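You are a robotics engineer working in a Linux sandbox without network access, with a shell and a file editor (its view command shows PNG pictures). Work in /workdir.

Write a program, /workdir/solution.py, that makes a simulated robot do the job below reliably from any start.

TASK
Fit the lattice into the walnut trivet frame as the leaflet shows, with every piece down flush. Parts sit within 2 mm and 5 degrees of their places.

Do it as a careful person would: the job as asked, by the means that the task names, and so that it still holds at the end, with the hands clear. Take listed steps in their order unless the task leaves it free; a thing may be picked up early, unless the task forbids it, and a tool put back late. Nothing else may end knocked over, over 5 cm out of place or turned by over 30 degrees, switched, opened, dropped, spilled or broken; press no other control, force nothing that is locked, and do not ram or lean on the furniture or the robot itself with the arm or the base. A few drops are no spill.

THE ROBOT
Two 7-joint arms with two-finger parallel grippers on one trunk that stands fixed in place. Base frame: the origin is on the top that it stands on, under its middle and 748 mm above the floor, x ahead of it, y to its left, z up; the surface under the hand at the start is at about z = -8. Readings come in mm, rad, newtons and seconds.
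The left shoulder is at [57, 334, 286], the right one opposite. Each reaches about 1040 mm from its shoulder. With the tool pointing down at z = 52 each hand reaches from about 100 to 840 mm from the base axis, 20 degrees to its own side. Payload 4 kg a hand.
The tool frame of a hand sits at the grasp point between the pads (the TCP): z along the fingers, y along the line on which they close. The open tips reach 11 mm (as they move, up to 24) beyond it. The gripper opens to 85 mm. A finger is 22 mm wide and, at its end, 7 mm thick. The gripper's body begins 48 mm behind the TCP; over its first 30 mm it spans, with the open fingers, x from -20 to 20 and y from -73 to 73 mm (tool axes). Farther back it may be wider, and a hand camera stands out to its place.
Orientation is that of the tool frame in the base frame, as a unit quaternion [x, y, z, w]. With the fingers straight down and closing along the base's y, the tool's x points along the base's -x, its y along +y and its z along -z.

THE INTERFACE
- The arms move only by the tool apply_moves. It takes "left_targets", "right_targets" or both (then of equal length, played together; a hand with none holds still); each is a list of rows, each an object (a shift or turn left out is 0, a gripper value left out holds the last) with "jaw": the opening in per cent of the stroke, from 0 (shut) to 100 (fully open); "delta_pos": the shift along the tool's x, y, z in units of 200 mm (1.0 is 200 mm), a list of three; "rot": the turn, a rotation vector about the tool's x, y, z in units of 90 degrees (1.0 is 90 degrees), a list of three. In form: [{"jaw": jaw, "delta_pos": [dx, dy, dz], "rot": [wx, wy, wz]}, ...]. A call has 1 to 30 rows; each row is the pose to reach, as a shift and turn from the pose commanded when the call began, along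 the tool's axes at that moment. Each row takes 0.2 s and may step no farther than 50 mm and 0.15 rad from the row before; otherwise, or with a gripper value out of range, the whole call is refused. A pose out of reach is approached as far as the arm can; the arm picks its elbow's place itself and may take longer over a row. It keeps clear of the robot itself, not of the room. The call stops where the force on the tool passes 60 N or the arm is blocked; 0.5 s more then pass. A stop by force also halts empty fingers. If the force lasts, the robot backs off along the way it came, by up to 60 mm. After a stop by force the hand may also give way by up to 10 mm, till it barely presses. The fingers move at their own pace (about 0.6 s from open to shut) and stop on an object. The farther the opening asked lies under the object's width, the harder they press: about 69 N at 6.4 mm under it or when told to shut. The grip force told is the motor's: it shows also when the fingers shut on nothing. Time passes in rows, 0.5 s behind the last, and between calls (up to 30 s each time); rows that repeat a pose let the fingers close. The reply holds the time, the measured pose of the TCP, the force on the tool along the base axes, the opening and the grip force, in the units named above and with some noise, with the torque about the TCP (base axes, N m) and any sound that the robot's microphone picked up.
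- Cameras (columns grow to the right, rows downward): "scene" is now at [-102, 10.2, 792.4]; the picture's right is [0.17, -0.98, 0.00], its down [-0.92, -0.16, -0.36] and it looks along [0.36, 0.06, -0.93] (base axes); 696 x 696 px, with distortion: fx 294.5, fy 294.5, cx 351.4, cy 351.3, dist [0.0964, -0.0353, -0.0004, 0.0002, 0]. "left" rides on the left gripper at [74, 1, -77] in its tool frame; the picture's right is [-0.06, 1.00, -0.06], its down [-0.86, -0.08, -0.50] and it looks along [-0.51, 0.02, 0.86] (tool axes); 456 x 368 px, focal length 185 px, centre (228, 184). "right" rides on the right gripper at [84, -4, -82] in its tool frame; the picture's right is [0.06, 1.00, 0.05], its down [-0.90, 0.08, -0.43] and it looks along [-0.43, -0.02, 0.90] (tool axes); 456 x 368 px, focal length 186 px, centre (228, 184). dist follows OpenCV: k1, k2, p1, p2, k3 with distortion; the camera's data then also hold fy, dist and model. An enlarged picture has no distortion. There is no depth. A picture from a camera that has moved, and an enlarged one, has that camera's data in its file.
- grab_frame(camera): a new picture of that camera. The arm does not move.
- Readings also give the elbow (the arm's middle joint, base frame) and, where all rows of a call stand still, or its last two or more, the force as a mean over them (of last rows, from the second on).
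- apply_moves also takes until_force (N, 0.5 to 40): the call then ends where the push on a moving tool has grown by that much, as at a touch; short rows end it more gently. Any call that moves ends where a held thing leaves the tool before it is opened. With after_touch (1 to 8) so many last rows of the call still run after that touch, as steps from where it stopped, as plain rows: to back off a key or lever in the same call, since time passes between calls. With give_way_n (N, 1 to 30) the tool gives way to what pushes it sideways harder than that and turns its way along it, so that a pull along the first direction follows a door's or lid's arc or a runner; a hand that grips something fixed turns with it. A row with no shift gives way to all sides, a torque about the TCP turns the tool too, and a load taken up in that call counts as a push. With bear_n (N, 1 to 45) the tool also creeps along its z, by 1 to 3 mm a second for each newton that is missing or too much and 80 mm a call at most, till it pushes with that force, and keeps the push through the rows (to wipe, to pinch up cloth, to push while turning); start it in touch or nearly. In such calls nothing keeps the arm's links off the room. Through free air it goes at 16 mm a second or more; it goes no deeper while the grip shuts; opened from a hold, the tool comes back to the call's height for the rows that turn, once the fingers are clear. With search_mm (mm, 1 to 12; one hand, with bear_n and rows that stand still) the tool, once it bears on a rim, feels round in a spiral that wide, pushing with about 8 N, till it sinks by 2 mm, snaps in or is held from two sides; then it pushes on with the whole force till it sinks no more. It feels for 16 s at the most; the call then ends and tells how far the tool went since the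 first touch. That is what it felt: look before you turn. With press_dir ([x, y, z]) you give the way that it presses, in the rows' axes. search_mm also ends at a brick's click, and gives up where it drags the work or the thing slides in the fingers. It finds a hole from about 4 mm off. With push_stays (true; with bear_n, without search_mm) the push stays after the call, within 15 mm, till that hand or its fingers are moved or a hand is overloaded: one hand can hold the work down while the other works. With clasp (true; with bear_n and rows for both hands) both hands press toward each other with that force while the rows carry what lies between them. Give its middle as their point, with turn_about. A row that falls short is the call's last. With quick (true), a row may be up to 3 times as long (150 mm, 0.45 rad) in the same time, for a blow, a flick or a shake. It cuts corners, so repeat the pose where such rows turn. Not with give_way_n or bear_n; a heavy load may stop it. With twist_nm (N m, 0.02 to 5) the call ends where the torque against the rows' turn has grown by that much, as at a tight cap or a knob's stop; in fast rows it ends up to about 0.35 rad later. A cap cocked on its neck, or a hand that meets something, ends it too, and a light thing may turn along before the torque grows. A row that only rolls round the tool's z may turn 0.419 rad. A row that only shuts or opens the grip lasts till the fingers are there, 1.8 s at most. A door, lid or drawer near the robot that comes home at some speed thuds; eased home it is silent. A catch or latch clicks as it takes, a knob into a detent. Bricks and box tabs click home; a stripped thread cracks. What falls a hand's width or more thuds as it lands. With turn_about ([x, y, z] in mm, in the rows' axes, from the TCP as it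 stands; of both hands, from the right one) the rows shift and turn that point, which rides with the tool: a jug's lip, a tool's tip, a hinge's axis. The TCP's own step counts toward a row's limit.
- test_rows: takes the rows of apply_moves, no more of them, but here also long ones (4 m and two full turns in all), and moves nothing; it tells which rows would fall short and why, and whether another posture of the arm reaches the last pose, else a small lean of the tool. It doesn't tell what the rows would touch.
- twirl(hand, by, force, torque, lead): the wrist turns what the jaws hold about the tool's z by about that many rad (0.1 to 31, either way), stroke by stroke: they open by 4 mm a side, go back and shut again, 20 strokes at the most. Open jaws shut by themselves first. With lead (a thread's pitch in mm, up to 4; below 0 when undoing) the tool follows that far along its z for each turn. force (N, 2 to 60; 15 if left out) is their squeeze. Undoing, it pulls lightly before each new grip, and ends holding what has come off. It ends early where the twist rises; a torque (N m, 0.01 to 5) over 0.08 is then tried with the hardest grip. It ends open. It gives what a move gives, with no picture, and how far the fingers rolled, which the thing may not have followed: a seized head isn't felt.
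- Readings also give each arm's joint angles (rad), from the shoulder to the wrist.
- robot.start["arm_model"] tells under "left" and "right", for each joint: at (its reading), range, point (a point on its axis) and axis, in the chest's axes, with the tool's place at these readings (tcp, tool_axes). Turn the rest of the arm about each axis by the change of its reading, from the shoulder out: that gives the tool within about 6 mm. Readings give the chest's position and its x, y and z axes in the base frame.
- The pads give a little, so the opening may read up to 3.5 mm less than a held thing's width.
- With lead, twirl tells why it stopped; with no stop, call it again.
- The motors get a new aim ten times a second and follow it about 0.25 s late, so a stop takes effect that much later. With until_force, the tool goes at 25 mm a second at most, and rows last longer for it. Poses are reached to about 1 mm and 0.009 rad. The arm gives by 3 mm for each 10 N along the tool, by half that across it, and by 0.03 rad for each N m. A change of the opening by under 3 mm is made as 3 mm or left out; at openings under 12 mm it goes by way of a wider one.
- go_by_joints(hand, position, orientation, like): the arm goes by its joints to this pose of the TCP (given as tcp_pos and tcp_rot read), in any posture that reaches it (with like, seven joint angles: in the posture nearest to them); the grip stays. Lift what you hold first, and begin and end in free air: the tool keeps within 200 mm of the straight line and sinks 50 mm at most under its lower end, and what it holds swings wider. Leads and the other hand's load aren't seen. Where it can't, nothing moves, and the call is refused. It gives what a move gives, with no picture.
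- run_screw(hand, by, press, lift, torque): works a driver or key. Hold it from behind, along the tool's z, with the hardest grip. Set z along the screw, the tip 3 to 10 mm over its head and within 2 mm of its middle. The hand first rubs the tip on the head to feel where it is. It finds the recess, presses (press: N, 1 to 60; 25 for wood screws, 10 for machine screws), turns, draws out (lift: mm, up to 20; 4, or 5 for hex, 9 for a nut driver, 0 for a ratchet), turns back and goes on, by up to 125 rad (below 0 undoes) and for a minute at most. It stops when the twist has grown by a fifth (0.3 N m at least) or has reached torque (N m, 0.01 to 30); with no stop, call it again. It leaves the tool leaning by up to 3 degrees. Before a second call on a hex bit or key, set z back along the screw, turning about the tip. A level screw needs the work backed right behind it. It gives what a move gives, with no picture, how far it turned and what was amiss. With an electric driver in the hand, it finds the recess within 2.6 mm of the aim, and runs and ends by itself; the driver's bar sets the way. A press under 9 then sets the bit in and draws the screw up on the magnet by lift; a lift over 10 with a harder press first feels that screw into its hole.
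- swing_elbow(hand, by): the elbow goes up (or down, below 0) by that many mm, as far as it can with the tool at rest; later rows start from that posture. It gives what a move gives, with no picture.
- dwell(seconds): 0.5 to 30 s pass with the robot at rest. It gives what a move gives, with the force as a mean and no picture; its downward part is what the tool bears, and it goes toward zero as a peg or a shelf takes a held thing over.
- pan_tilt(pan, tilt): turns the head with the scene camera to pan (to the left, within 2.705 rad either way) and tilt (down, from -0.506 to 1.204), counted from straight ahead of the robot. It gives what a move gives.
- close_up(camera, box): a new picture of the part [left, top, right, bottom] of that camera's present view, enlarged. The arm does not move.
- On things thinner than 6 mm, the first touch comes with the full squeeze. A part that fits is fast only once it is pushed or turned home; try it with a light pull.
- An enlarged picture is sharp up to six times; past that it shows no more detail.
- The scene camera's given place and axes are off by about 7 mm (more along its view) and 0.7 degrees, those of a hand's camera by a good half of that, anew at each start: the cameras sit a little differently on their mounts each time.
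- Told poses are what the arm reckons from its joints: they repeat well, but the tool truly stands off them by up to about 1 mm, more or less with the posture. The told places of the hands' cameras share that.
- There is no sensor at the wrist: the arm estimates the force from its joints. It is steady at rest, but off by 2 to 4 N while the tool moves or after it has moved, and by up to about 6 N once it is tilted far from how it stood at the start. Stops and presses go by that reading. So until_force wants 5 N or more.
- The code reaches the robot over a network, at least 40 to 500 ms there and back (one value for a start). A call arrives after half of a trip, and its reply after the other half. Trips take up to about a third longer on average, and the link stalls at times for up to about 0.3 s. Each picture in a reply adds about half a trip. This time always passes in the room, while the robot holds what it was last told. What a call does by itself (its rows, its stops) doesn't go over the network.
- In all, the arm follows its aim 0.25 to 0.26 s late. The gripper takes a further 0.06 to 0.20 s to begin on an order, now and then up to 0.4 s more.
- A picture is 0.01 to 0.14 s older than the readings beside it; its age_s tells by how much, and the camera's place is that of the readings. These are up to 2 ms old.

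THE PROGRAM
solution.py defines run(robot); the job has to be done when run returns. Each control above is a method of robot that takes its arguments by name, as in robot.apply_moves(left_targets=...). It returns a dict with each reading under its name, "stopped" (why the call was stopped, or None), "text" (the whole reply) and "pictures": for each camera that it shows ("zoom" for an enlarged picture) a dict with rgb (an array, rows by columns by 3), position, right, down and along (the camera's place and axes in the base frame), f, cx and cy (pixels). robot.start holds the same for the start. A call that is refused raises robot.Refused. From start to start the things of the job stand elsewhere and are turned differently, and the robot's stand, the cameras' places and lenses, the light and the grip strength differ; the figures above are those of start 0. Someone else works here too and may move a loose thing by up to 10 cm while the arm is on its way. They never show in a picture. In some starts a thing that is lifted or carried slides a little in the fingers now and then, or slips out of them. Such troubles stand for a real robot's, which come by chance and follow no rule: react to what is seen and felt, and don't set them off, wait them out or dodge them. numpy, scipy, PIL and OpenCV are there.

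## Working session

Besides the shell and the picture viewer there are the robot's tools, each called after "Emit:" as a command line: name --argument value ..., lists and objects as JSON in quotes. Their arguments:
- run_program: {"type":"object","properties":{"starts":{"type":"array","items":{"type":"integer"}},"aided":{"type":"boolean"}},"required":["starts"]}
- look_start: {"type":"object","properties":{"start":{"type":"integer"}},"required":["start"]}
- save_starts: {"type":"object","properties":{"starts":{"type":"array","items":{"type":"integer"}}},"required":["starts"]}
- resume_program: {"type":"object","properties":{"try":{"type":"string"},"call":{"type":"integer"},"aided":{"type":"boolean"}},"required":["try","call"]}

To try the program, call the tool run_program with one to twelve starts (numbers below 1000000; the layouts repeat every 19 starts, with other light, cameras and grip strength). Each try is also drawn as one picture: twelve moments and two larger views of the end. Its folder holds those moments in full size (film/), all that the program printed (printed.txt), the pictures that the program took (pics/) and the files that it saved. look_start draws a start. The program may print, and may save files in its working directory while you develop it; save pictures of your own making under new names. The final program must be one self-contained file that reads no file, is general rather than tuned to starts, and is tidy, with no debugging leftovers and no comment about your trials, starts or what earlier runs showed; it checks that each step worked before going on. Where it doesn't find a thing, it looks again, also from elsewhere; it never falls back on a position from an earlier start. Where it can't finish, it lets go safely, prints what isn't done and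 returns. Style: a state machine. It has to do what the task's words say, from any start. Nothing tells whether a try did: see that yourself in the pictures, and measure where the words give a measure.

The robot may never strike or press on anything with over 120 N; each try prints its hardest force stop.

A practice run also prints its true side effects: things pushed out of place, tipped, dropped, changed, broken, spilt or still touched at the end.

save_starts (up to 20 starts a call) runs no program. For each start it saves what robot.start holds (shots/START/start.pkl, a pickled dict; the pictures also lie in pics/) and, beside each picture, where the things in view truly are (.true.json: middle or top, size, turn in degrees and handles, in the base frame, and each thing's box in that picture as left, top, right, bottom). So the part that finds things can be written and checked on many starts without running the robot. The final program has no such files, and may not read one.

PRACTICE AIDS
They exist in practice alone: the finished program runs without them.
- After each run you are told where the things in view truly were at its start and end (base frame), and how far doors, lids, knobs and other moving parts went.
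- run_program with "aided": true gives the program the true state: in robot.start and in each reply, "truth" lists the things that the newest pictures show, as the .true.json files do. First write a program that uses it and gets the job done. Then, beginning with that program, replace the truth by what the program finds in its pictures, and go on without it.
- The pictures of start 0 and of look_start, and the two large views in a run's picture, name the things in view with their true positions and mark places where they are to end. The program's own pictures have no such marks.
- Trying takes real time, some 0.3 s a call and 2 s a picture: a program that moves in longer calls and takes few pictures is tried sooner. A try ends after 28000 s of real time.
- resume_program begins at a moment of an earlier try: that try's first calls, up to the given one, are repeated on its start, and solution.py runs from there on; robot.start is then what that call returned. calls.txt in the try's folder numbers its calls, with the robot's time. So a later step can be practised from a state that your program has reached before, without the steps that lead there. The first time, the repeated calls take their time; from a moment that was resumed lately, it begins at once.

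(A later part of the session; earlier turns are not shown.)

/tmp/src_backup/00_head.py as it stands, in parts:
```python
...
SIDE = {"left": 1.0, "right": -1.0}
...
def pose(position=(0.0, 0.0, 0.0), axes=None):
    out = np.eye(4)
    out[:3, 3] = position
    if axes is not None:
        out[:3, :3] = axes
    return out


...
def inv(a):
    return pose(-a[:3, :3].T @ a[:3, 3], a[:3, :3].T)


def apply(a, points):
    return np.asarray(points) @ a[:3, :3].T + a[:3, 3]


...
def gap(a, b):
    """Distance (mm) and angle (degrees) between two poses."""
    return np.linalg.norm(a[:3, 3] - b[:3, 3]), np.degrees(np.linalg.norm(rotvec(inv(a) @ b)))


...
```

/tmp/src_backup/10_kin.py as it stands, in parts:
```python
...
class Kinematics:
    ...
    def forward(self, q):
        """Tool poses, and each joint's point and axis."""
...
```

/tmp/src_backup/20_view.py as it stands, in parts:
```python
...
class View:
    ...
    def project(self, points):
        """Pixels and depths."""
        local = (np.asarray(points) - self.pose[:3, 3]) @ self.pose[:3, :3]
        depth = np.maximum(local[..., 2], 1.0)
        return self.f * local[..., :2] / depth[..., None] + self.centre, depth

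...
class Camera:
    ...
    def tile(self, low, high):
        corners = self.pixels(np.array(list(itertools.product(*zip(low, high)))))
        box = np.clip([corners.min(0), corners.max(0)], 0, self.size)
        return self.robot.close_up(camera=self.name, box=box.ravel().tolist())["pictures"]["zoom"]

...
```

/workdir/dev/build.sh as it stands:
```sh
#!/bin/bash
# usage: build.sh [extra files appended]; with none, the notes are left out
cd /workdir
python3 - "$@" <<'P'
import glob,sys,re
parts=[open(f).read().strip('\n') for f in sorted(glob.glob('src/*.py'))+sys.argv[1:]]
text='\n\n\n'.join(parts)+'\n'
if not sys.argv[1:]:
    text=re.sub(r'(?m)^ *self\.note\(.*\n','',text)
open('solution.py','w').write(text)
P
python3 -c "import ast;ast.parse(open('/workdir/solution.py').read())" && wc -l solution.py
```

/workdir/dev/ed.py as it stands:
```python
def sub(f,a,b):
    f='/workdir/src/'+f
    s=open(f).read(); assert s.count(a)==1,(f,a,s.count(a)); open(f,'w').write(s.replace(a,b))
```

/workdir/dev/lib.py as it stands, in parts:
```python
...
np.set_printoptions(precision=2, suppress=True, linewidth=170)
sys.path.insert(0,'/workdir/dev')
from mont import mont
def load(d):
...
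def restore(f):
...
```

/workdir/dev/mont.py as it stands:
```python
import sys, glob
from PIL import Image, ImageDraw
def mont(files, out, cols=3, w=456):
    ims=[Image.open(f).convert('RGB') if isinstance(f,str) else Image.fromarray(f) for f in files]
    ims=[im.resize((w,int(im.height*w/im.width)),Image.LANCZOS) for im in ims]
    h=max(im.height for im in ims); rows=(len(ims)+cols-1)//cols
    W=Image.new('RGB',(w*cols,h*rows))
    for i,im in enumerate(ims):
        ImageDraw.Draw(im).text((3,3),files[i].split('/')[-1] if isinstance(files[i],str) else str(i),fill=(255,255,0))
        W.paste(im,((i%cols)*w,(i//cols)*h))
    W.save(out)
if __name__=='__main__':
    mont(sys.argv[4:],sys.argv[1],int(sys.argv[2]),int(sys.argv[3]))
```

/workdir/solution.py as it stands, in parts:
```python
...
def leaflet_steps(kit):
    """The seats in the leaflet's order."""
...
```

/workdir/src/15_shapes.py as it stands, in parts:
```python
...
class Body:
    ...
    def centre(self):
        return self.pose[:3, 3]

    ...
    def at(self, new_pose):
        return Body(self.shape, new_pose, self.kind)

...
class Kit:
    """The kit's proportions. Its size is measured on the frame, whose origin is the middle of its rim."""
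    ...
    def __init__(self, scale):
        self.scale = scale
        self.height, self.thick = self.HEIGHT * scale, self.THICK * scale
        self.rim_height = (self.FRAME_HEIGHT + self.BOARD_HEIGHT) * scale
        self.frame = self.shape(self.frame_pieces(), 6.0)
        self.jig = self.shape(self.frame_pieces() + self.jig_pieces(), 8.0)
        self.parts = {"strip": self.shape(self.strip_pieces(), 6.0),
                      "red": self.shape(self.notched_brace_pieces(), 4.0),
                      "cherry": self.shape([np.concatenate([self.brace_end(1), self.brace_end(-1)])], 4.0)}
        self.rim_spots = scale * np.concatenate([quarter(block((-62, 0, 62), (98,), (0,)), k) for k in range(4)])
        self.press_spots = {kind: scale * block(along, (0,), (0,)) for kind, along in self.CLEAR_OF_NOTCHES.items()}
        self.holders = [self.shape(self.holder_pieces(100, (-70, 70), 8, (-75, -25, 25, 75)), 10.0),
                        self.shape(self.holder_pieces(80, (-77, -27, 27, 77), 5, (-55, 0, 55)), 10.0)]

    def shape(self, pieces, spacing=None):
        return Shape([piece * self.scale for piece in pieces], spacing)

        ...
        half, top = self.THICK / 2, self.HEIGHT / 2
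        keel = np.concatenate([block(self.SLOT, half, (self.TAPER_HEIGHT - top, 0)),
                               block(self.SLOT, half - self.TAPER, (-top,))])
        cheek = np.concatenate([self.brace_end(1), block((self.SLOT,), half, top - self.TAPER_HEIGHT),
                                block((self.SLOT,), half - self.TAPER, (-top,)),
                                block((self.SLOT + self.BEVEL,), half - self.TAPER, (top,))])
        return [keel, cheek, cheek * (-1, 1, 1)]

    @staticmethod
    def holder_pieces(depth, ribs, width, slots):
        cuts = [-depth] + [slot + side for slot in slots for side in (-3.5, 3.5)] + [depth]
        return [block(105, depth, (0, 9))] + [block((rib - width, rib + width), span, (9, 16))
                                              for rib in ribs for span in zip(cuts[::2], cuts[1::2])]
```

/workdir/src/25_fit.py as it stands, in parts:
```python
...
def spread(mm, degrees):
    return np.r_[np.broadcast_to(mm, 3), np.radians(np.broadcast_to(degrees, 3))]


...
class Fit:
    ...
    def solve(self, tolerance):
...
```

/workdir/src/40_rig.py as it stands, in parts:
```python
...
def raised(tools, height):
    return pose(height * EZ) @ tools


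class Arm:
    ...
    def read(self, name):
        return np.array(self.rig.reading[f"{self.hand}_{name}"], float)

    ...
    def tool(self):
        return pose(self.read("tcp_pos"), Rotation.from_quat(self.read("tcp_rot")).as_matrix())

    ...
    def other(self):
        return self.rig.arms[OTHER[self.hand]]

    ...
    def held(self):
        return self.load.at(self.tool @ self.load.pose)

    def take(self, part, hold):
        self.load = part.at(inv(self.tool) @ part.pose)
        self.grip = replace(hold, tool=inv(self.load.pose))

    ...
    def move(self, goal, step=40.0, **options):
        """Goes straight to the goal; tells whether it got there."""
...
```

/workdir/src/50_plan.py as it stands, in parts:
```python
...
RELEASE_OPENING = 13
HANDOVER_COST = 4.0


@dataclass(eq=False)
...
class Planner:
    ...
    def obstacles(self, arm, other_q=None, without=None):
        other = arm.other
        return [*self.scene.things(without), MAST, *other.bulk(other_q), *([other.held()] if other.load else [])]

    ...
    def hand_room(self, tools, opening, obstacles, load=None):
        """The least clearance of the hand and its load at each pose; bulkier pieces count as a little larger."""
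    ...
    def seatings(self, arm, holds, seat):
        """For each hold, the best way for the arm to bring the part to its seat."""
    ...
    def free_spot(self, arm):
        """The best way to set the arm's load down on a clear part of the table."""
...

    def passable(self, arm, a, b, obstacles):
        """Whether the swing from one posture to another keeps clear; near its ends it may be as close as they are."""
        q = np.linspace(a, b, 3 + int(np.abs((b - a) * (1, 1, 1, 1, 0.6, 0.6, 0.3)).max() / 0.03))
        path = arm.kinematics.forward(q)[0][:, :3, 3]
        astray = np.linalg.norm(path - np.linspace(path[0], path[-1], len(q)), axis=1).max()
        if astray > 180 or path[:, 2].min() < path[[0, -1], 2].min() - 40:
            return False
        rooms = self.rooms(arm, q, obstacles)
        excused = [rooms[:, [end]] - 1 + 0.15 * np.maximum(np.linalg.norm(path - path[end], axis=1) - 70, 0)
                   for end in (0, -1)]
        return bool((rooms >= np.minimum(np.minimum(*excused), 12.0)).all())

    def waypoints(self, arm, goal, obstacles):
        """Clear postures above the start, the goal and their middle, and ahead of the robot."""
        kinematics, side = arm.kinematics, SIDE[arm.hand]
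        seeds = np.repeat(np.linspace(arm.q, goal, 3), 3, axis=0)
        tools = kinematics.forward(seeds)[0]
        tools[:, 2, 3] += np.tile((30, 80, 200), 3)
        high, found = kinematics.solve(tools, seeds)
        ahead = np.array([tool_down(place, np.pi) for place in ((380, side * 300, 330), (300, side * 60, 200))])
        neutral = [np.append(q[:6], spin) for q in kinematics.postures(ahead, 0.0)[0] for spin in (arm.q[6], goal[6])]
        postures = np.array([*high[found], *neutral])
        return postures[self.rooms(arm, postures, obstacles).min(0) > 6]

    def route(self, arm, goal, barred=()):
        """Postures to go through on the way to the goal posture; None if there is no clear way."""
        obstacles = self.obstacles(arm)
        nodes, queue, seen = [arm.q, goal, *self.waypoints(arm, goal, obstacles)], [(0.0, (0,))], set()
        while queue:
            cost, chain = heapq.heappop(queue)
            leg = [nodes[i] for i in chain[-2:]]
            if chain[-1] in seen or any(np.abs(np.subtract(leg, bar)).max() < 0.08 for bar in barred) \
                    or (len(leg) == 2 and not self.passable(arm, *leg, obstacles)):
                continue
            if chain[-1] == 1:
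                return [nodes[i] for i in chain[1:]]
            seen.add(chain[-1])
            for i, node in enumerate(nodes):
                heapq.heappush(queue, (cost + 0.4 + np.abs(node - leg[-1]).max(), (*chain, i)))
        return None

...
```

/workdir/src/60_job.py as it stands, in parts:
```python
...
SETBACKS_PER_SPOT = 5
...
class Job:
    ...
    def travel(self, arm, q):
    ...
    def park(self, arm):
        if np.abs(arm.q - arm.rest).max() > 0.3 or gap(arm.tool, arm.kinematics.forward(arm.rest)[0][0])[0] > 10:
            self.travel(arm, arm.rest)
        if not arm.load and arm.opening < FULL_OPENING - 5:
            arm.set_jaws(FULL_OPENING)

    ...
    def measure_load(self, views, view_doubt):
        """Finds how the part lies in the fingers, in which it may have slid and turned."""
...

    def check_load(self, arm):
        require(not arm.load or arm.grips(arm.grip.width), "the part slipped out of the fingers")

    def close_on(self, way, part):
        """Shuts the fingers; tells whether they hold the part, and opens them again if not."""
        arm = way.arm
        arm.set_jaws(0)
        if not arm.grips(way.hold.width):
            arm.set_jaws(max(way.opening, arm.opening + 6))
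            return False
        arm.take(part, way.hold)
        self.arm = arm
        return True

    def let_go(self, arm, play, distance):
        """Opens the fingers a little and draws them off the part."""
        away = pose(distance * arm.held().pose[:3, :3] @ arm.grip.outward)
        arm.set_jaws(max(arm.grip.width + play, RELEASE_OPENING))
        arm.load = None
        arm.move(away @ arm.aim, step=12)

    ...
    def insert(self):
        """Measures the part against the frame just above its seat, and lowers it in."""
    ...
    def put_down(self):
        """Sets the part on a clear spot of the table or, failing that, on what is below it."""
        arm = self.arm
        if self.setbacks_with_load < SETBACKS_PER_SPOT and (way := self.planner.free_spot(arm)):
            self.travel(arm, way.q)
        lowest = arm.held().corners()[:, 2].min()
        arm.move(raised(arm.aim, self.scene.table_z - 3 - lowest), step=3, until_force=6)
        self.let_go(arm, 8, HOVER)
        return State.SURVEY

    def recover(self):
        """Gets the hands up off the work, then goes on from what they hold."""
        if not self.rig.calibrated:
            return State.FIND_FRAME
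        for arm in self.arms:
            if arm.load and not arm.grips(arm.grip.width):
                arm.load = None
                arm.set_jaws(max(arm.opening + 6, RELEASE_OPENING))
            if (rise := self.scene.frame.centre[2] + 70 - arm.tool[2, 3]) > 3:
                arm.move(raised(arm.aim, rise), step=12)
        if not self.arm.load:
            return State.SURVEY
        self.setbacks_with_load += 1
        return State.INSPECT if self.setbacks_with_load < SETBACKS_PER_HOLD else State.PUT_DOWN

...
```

```bash
cd /workdir && cat > /tmp/e.py <<'E'
import sys; sys.path.insert(0,'/workdir/dev')
from ed import sub
sub('50_plan.py','''    def passable(self, arm, a, b, obstacles):
''','''    def way_up(self, arm, height):
        """The clearest pose straight above the hand, up to the given height."""
        tools = np.array([raised(arm.aim, rise) for rise in np.linspace(max(height - arm.aim[2, 3], 0), 0, 12)])
        return tools[self.hand_room(tools, arm.opening, self.obstacles(arm), arm.load).clip(None, 8).argmax()]

    def passable(self, arm, a, b, obstacles, margin):
''')
sub('50_plan.py','np.minimum(np.minimum(*excused), 12.0)','np.minimum(np.minimum(*excused), margin)')
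sub('50_plan.py','''        """Clear postures above the start, the goal and their middle, and ahead of the robot."""
        kinematics, side = arm.kinematics, SIDE[arm.hand]
        seeds = np.repeat(np.linspace(arm.q, goal, 3), 3, axis=0)
        tools = kinematics.forward(seeds)[0]
        tools[:, 2, 3] += np.tile((30, 80, 200), 3)
        high, found = kinematics.solve(tools, seeds)
''','''        """Clear postures near the start, the goal and their middle, and ahead of the robot."""
        kinematics, side = arm.kinematics, SIDE[arm.hand]
        seeds = np.repeat(np.linspace(arm.q, goal, 3), len(DETOURS), axis=0)
        tools = kinematics.forward(seeds)[0]
        tools[:, :3, 3] += np.tile(DETOURS, (3, 1))
        near, found = kinematics.solve(tools, seeds)
''')
sub('50_plan.py','[*high[found], *neutral]','[*near[found], *neutral]')
sub('50_plan.py','''HANDOVER_COST = 4.0
''','''HANDOVER_COST = 4.0
DETOURS = ((0, 0, 30), (0, 0, 80), (0, 0, 200), (60, 0, 0), (-60, 0, 10))
''')
sub('50_plan.py','''        obstacles = self.obstacles(arm)
        nodes, queue, seen = [arm.q, goal, *self.waypoints(arm, goal, obstacles)], [(0.0, (0,))], set()
        while queue:
''','''        obstacles = self.obstacles(arm)
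        nodes = [arm.q, goal, *self.waypoints(arm, goal, obstacles)]
        return self.connect(arm, nodes, obstacles, barred, 12.0) or self.connect(arm, nodes, obstacles, barred, 6.0)

    def connect(self, arm, nodes, obstacles, barred, margin):
        """The shortest chain of postures from the first to the second that keeps the margin."""
        queue, seen = [(0.0, (0,))], set()
        while queue:
''')
sub('50_plan.py','not self.passable(arm, *leg, obstacles)):','not self.passable(arm, *leg, obstacles, margin)):')
sub('60_job.py','''        arm.take(part, way.hold)
        self.arm = arm
''','''        off_centre = apply(inv(arm.tool), part.centre)[1] * arm.tool[:3, 1]
        arm.take(part.at(pose(-off_centre) @ part.pose), way.hold)
        self.arm = arm
''')
sub('60_job.py','''        if self.setbacks_with_load < SETBACKS_PER_SPOT and (way := self.planner.free_spot(arm)):
            self.travel(arm, way.q)
''','''        if self.setbacks_with_load < SETBACKS_PER_SPOT:
            self.park(arm.other)
            if way := self.planner.free_spot(arm):
                self.travel(arm, way.q)
''')
sub('60_job.py','''            if (rise := self.scene.frame.centre[2] + 70 - arm.tool[2, 3]) > 3:
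                arm.move(raised(arm.aim, rise), step=12)
''','''            clear = self.planner.way_up(arm, self.scene.frame.centre[2] + 70)
            if gap(clear, arm.aim)[0] > 3:
                arm.move(clear, step=12)
''')
E
python3 /tmp/e.py; cat > /tmp/t.py <<'E'
exec(open('/workdir/dev/lib.py').read())
job,D=restore('runs/019_start76002/n103_load.pkl'); a=job.arm
a.take(a.load.at(D['end']),a.grip)
w=job.planner.seatings(a,[a.grip],job.seat)[0]
t=time.time(); print(job.planner.route(a,w.q),time.time()-t)
print(job.planner.way_up(a,job.scene.frame.centre[2]+70)[:3,3],a.aim[:3,3]); print(job.planner.way_up(a.other,job.scene.frame.centre[2]+70)[:3,3],a.other.aim[:3,3])
job,D=restore('runs/019_start76005/n105_load.pkl'); a=job.arm
part=a.held(); off=apply(inv(a.tool), part.centre)[1] * a.tool[:3, 1]; a.take(part.at(pose(-off)@part.pose),a.grip)
job.note=lambda *x:print(x[2:4]); job.measure_load(D['V'],spread(1,0.08)); print(a.load.pose)
job,D=restore('runs/019_start76005/n109_load.pkl'); a=job.arm
w=job.planner.free_spot(a);t=time.time(); print(job.planner.route(a,w.q),time.time()-t)
E
python3 /tmp/t.py; grep -n -B3 -A3 "down False\|refused" runs/019_start7600[26]/o.txt | cut -c1-260 | head -70
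```

```text
[array([ 0.9 ,  0.53,  0.1 ,  1.95, -0.48,  0.7 , -1.27]), array([ 1.  ,  0.47,  0.08,  2.07, -0.51,  0.61, -1.35])] 0.05411481857299805
[129.2  -24.1   89.82] [129.2 -24.1  87.2]
[419.9 520.  419.8] [419.9 520.  419.8]
(0.8021294483284239, 1)
[[ 1.    0.   -0.01 29.09]
 [ 0.01 -0.01  1.    0.49]
 [ 0.   -1.   -0.01 20.37]
 [ 0.    0.    0.    1.  ]]
[array([ 0.09,  0.03,  0.  ,  1.75, -0.  ,  1.36,  0.98]), array([ 1.27,  0.23,  0.01,  1.67, -0.01,  1.26,  0.98]), array([ 1.26,  0.53,  0.  ,  2.  , -0.01,  0.64,  0.98])] 1.3027615547180176
runs/019_start76002/o.txt-50-INSERT t=286
runs/019_start76002/o.txt-51-  028 frame [0.81 0.74 0.71] <0.5 0.9 0.2|0.0 0.0 -0.1> F [-0.  1.  2.] w 5.5
runs/019_start76002/o.txt-52-  029 load 0.85 1 <-0.0 -0.3 -0.4|-0.1 0.0 0.1> F [-0.  1.  2.] w 5.5
runs/019_start76002/o.txt:53:  030 down False <-0.0 0.0 -0.5|0.0 0.0 0.0> <-0.2 -0.2 -7.0|-0.2 -0.1 -0.1> F [-0.  2.  1.] w 5.5
runs/019_start76002/o.txt:54:  031 down False <-0.0 0.0 -0.5|0.0 0.0 0.0> <0.3 -0.2 -7.3|-0.2 -0.1 -0.1> F [-0.  0.  1.] w 5.5
runs/019_start76002/o.txt-55-  032 down True <-0.0 0.0 -0.5|0.0 0.0 0.0> <-1.2 -0.0 -0.2|-0.2 -0.1 -0.1> F [-0. -1.  0.] w 5.5
runs/019_start76002/o.txt-56-PRESS t=309
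runs/019_start76002/o.txt-57-  033 press <0.3 0.4 -0.4|-0.1 -0.1 -0.1> F [ 1. -0.  2.] w 12.9
--
runs/019_start76006/o.txt-67-INSERT t=394
runs/019_start76006/o.txt-68-  039 frame [0.85 0.74 0.71] <-0.8 -0.2 -0.0|0.0 -0.0 -0.2> F [-0.  0.  3.] w 6.3
runs/019_start76006/o.txt-69-  040 load 0.87 1 <-0.5 -0.3 -0.2|0.0 0.0 -0.1> F [-0.  0.  3.] w 6.3
runs/019_start76006/o.txt:70:  041 down False <0.0 0.0 -0.5|0.0 0.0 0.0> <-0.2 -0.3 -11.6|0.0 0.2 -0.1> F [-1.  1.  2.] w 6.3
runs/019_start76006/o.txt:71:  042 down False <0.0 0.0 -0.5|0.0 0.0 0.0> <1.2 0.0 -12.0|0.0 0.2 -0.1> F [-1.  1.  4.] w 6.3
runs/019_start76006/o.txt:72:  043 down False <0.0 0.0 -0.5|0.0 0.0 0.0> <-1.3 0.4 -3.0|0.1 0.3 -0.1> F [-2.  1.  7.] w 6.3
runs/019_start76006/o.txt-73-PRESS t=421
runs/019_start76006/o.txt-74-  044 press <-0.2 -0.1 -0.2|-0.1 0.0 -0.0> F [-1.  1.  3.] w 12.9
runs/019_start76006/o.txt-75-  045 press <0.4 0.3 -0.3|-0.2 0.0 -0.0> F [-2.  0.  4.] w 12.9
--
runs/019_start76006/o.txt-146-INSPECT t=734
runs/019_start76006/o.txt-147-  091 load 0.79 1 <0.2 -0.2 -0.3|0.1 0.2 0.3> F [-2.  1.  4.] w 6.3
runs/019_start76006/o.txt-148-INSERT t=734
runs/019_start76006/o.txt:149:    refused go_by_joints it found no way there; nothing moved
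runs/019_start76006/o.txt-150-  092 frame [0.65 0.71 0.71] <-0.8 0.2 0.4|0.0 0.0 -0.1> F [-1.  0.  2.] w 6.3
runs/019_start76006/o.txt-151-  093 load 0.75 1 <-0.4 -0.0 -0.5|0.0 -0.3 -0.1> F [-1.  0.  2.] w 6.3
runs/019_start76006/o.txt-152-  094 down True <-0.1 -0.0 -0.5|0.0 0.0 0.0> <-0.3 -0.0 -0.2|-0.0 -0.1 -0.2> F [-2.  0.  4.] w 6.3
```

```bash
cd /workdir && cat > dev/leaf.py <<'E'
exec(open('/workdir/dev/lib.py').read())
def leaf(d,W=900):
    f=sorted(glob.glob(d+'/n*_survey.pkl'))[0]
    job,D=restore(f); v=D['VF'][0]; L=job.scene.leaflet; w=2*L.shape.half[0]
    c=apply(L.pose,np.array([(-.5,.365,.632),(.5,.365,.632),(.5,0,0),(-.5,0,0)])*w)
    H=int(W*.73); M=cv2.getPerspectiveTransform(np.float32(v.project(c)[0]),np.float32([(0,0),(W,0),(W,H),(0,H)]))
    return cv2.warpPerspective(v.rgb,M,(W,H),flags=cv2.INTER_CUBIC)
if __name__=='__main__':
    ims=[leaf(d,int(sys.argv[1])) for d in sys.argv[3:]]; n=int(sys.argv[2])
    ims+=[ims[0]*0]*(-len(ims)%n)
    cv2.imwrite('/tmp/leaf.jpg',np.vstack([np.hstack(ims[i:i+n]) for i in range(0,len(ims),n)])[...,::-1])
E
python3 dev/leaf.py 950 2 runs/019_start76005 runs/019_start76002
```

```text
(no output)
```

View /tmp/leaf.jpg

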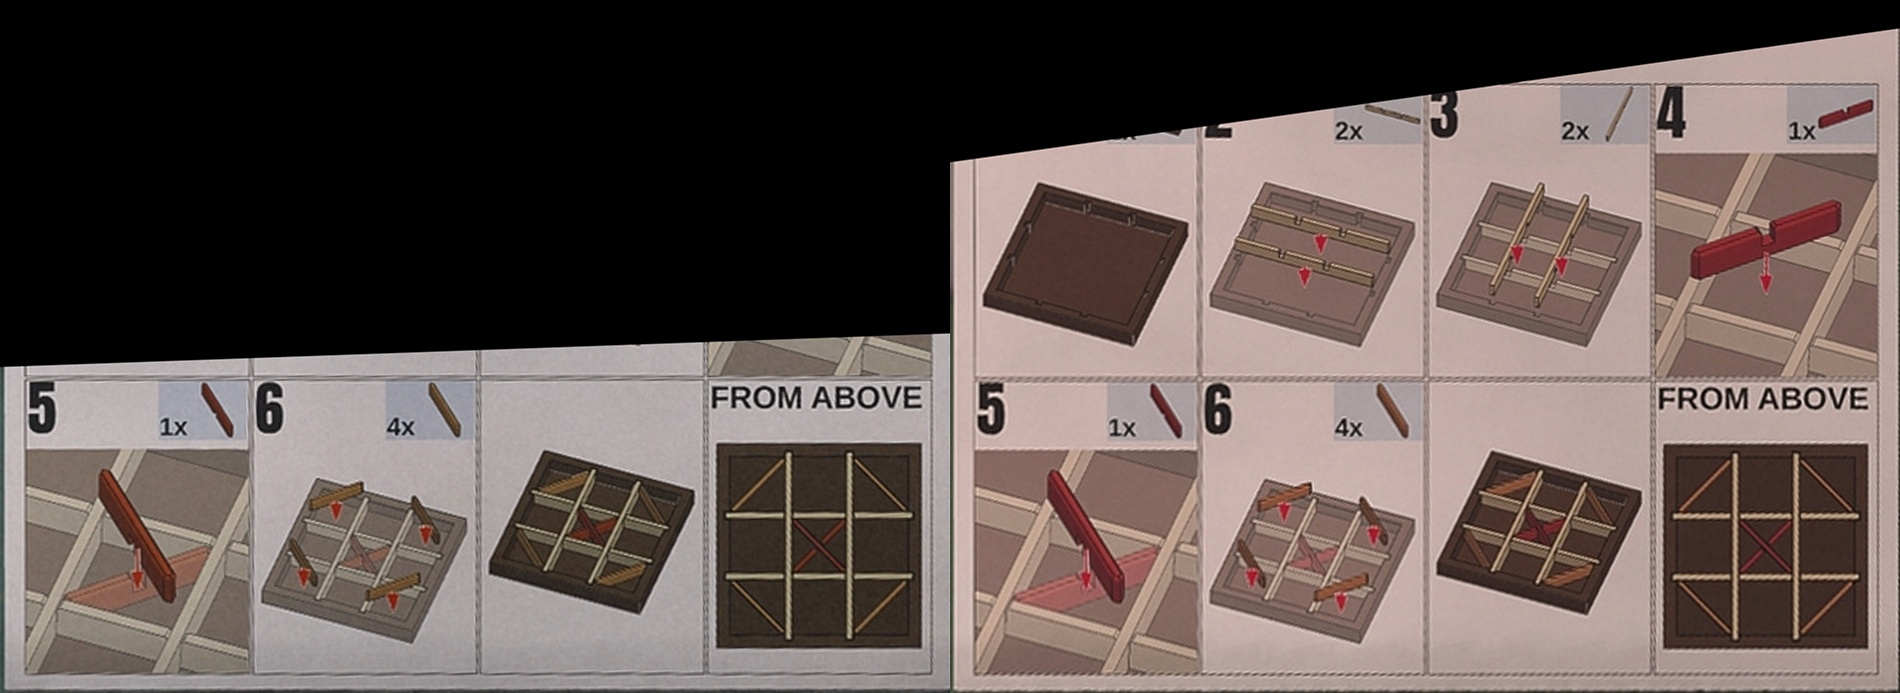

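```bash
cd /workdir && dev/build.sh && cat > dev/lint.py <<'E'
import ast,re,collections
src=open('/workdir/solution.py').read(); t=ast.parse(src)
words=collections.Counter(re.findall(r'[A-Za-z_]\w*',src))
for n in ast.walk(t):
    if isinstance(n,(ast.FunctionDef,ast.ClassDef)) and words[n.name]<2: print('def once',n.name)
    if isinstance(n,ast.alias) and words[(n.asname or n.name)]<2: print('import',n.name)
    if isinstance(n,ast.FunctionDef):
        loads={x.id for x in ast.walk(n) if isinstance(x,ast.Name) and isinstance(x.ctx,ast.Load)}
        for x in ast.walk(n):
            if isinstance(x,ast.Name) and isinstance(x.ctx,ast.Store) and x.id not in loads and x.id!='_': print('unused',n.name,x.id)
        for a in n.args.args:
            if a.arg not in loads: print('arg',n.name,a.arg)
al={x.attr for x in ast.walk(t) if isinstance(x,ast.Attribute) and isinstance(x.ctx,ast.Load)}
nl={x.id for x in ast.walk(t) if isinstance(x,ast.Name) and isinstance(x.ctx,ast.Load)}
print({x.attr for x in ast.walk(t) if isinstance(x,ast.Attribute) and isinstance(x.ctx,ast.Store)}-al)
print({x.id for x in ast.walk(t) if isinstance(x,ast.Name) and isinstance(x.ctx,ast.Store)}-nl-al)
print([i+1 for i,l in enumerate(src.split('\n')) if len(l)>120])
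print([l.strip() for l in src.split('\n') if re.search(r'note|truth|open\(|pickle|#(?! -)',l)])
E
python3 dev/lint.py
```

```text
1999 solution.py
def once __lt__
def once __bool__
arg check_load self
arg let_go self
def once calibrate
def once survey
def once choose
def once inspect
def once hand_over
def once insert
def once recover
def once finish
{'thick'}
{'_'}
[]
['# A light thing looks a little wider on a dark ground; such widening must not count as nearness.']
```

Emit:
run_program --starts '[95005,95002]'

```text
start 95005: the program ran to its end; ended at 722 s after 691 calls; force stops 0; side effects: none; picture: runs/020_start95005/film.png
truly, at the start (base frame, mm): long lattice strip middle [119.0, 148.0, 4.0], turned -20.0 degrees; long lattice strip middle [543.0, 173.0, 4.0], turned 103.0 degrees; long lattice strip middle [270.0, 274.0, 14.0], turned 99.0 degrees; long lattice strip middle [321.0, 282.0, 14.0], turned 99.0 degrees; cherry corner brace middle [248.0, -355.0, 13.0], turned -162.0 degrees; cherry corner brace middle [226.0, -57.0, 4.0], turned -70.0 degrees; cherry corner brace middle [326.0, -427.0, -2.0], turned -161.0 degrees; cherry corner brace middle [176.0, -127.0, -2.0], turned 96.0 degrees; red notched brace middle [513.0, -341.0, 4.0], turned -38.0 degrees; red notched brace middle [392.0, -350.0, 14.0], turned 90.0 degrees; trivet leaflet middle [677.0, -152.0, 125.0], turned -92.0 degrees; walnut trivet frame middle [375.0, -24.0, 19.0], turned -90.0 degrees; brace holder middle [335.0, -296.0, 3.0], turned -90.0 degrees
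truly, at the end (base frame, mm): 
The far lower strip is in.
The near lower strip is in.
The left upper strip is in.
The right upper strip is in.
The lower red brace is in.
The upper red brace is in.
The far left corner brace is in.
The far right corner brace is in.
The near left corner brace is in.
The near right corner brace is in.
Done: every piece is in and down flush.

start 95002: the program ran to its end; ended at 901 s after 613 calls; force stops 0; side effects: none; picture: runs/020_start95002/film.png
truly, at the start (base frame, mm): long lattice strip middle [202.0, 387.0, 5.0], turned 33.0 degrees; long lattice strip middle [57.0, 155.0, 0.0], turned -108.0 degrees; long lattice strip middle [354.0, 324.0, 8.0], turned 81.0 degrees; long lattice strip middle [401.0, 317.0, 8.0], turned 81.0 degrees; cherry corner brace middle [126.0, 211.0, 0.0], turned -101.0 degrees; cherry corner brace middle [101.0, -195.0, 0.0], turned -119.0 degrees; cherry corner brace middle [339.0, -129.0, 5.0], turned 28.0 degrees; cherry corner brace middle [116.0, -21.0, 0.0], turned -13.0 degrees; red notched brace middle [342.0, -62.0, 0.0], turned 170.0 degrees; red notched brace middle [299.0, -242.0, 8.0], turned 91.0 degrees; trivet leaflet middle [534.0, -25.0, 114.0], turned -103.0 degrees; walnut trivet frame middle [277.0, 92.0, 13.0], turned -93.0 degrees; brace holder middle [247.0, -194.0, -2.0], turned -89.0 degrees; strip holder middle [331.0, 328.0, -2.0], turned -99.0 degrees
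truly, at the end (base frame, mm): long lattice strip middle [248.0, 93.0, 16.0], turned -93.0 degrees; long lattice strip middle [306.0, 90.0, 16.0], turned -93.0 degrees; long lattice strip middle [276.0, 63.0, 16.0], turned -3.0 degrees; long lattice strip middle [279.0, 121.0, 16.0], turned -3.0 degrees; cherry corner brace middle [222.0, 153.0, 16.0], turned -138.0 degrees; cherry corner brace middle [337.0, 147.0, 16.0], turned 132.0 degrees; cherry corner brace middle [332.0, 31.0, 16.0], turned 42.0 degrees; cherry corner brace middle [216.0, 37.0, 16.0], turned -48.0 degrees; red notched brace middle [277.0, 92.0, 16.0], turned -48.0 degrees; red notched brace middle [277.0, 92.0, 16.0], turned 42.0 degrees
The far lower strip is in.
The near lower strip is in.
The left upper strip is in.
The right upper strip is in.
The lower red brace is in.
The upper red brace is in.
The far left corner brace is in.
The far right corner brace is in.
The near left corner brace is in.
The near right corner brace is in.
Done: every piece is in and down flush.
```

```bash
cd /workdir && cat > /tmp/e.py <<'E'
import sys; sys.path.insert(0,'/workdir/dev')
from ed import sub
sub('15_shapes.py','''        self.scale = scale
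        self.height, self.thick = self.HEIGHT * scale, self.THICK * scale
''','''        self.scale, self.height = scale, self.HEIGHT * scale
''')
sub('60_job.py','''    def check_load(self, arm):''','''    @staticmethod
    def check_load(arm):''')
sub('60_job.py','''    def let_go(self, arm, play, distance):''','''    @staticmethod
    def let_go(arm, play, distance):''')
E
python3 /tmp/e.py; dev/build.sh && python3 dev/lint.py | grep -v "def once"; grep -c "\.thick" solution.py; python3 -c "
import sys; sys.path.insert(0,'/workdir'); sys.dont_write_bytecode=True
import solution; k=solution.Kit(1.0); print(k.height,len(solution.leaflet_steps(k)))"; cp solution.py /tmp/final_v1.py
```

```text
2000 solution.py
set()
{'_'}
[]
['# A light thing looks a little wider on a dark ground; such widening must not count as nearness.']
0
19.0 10
```

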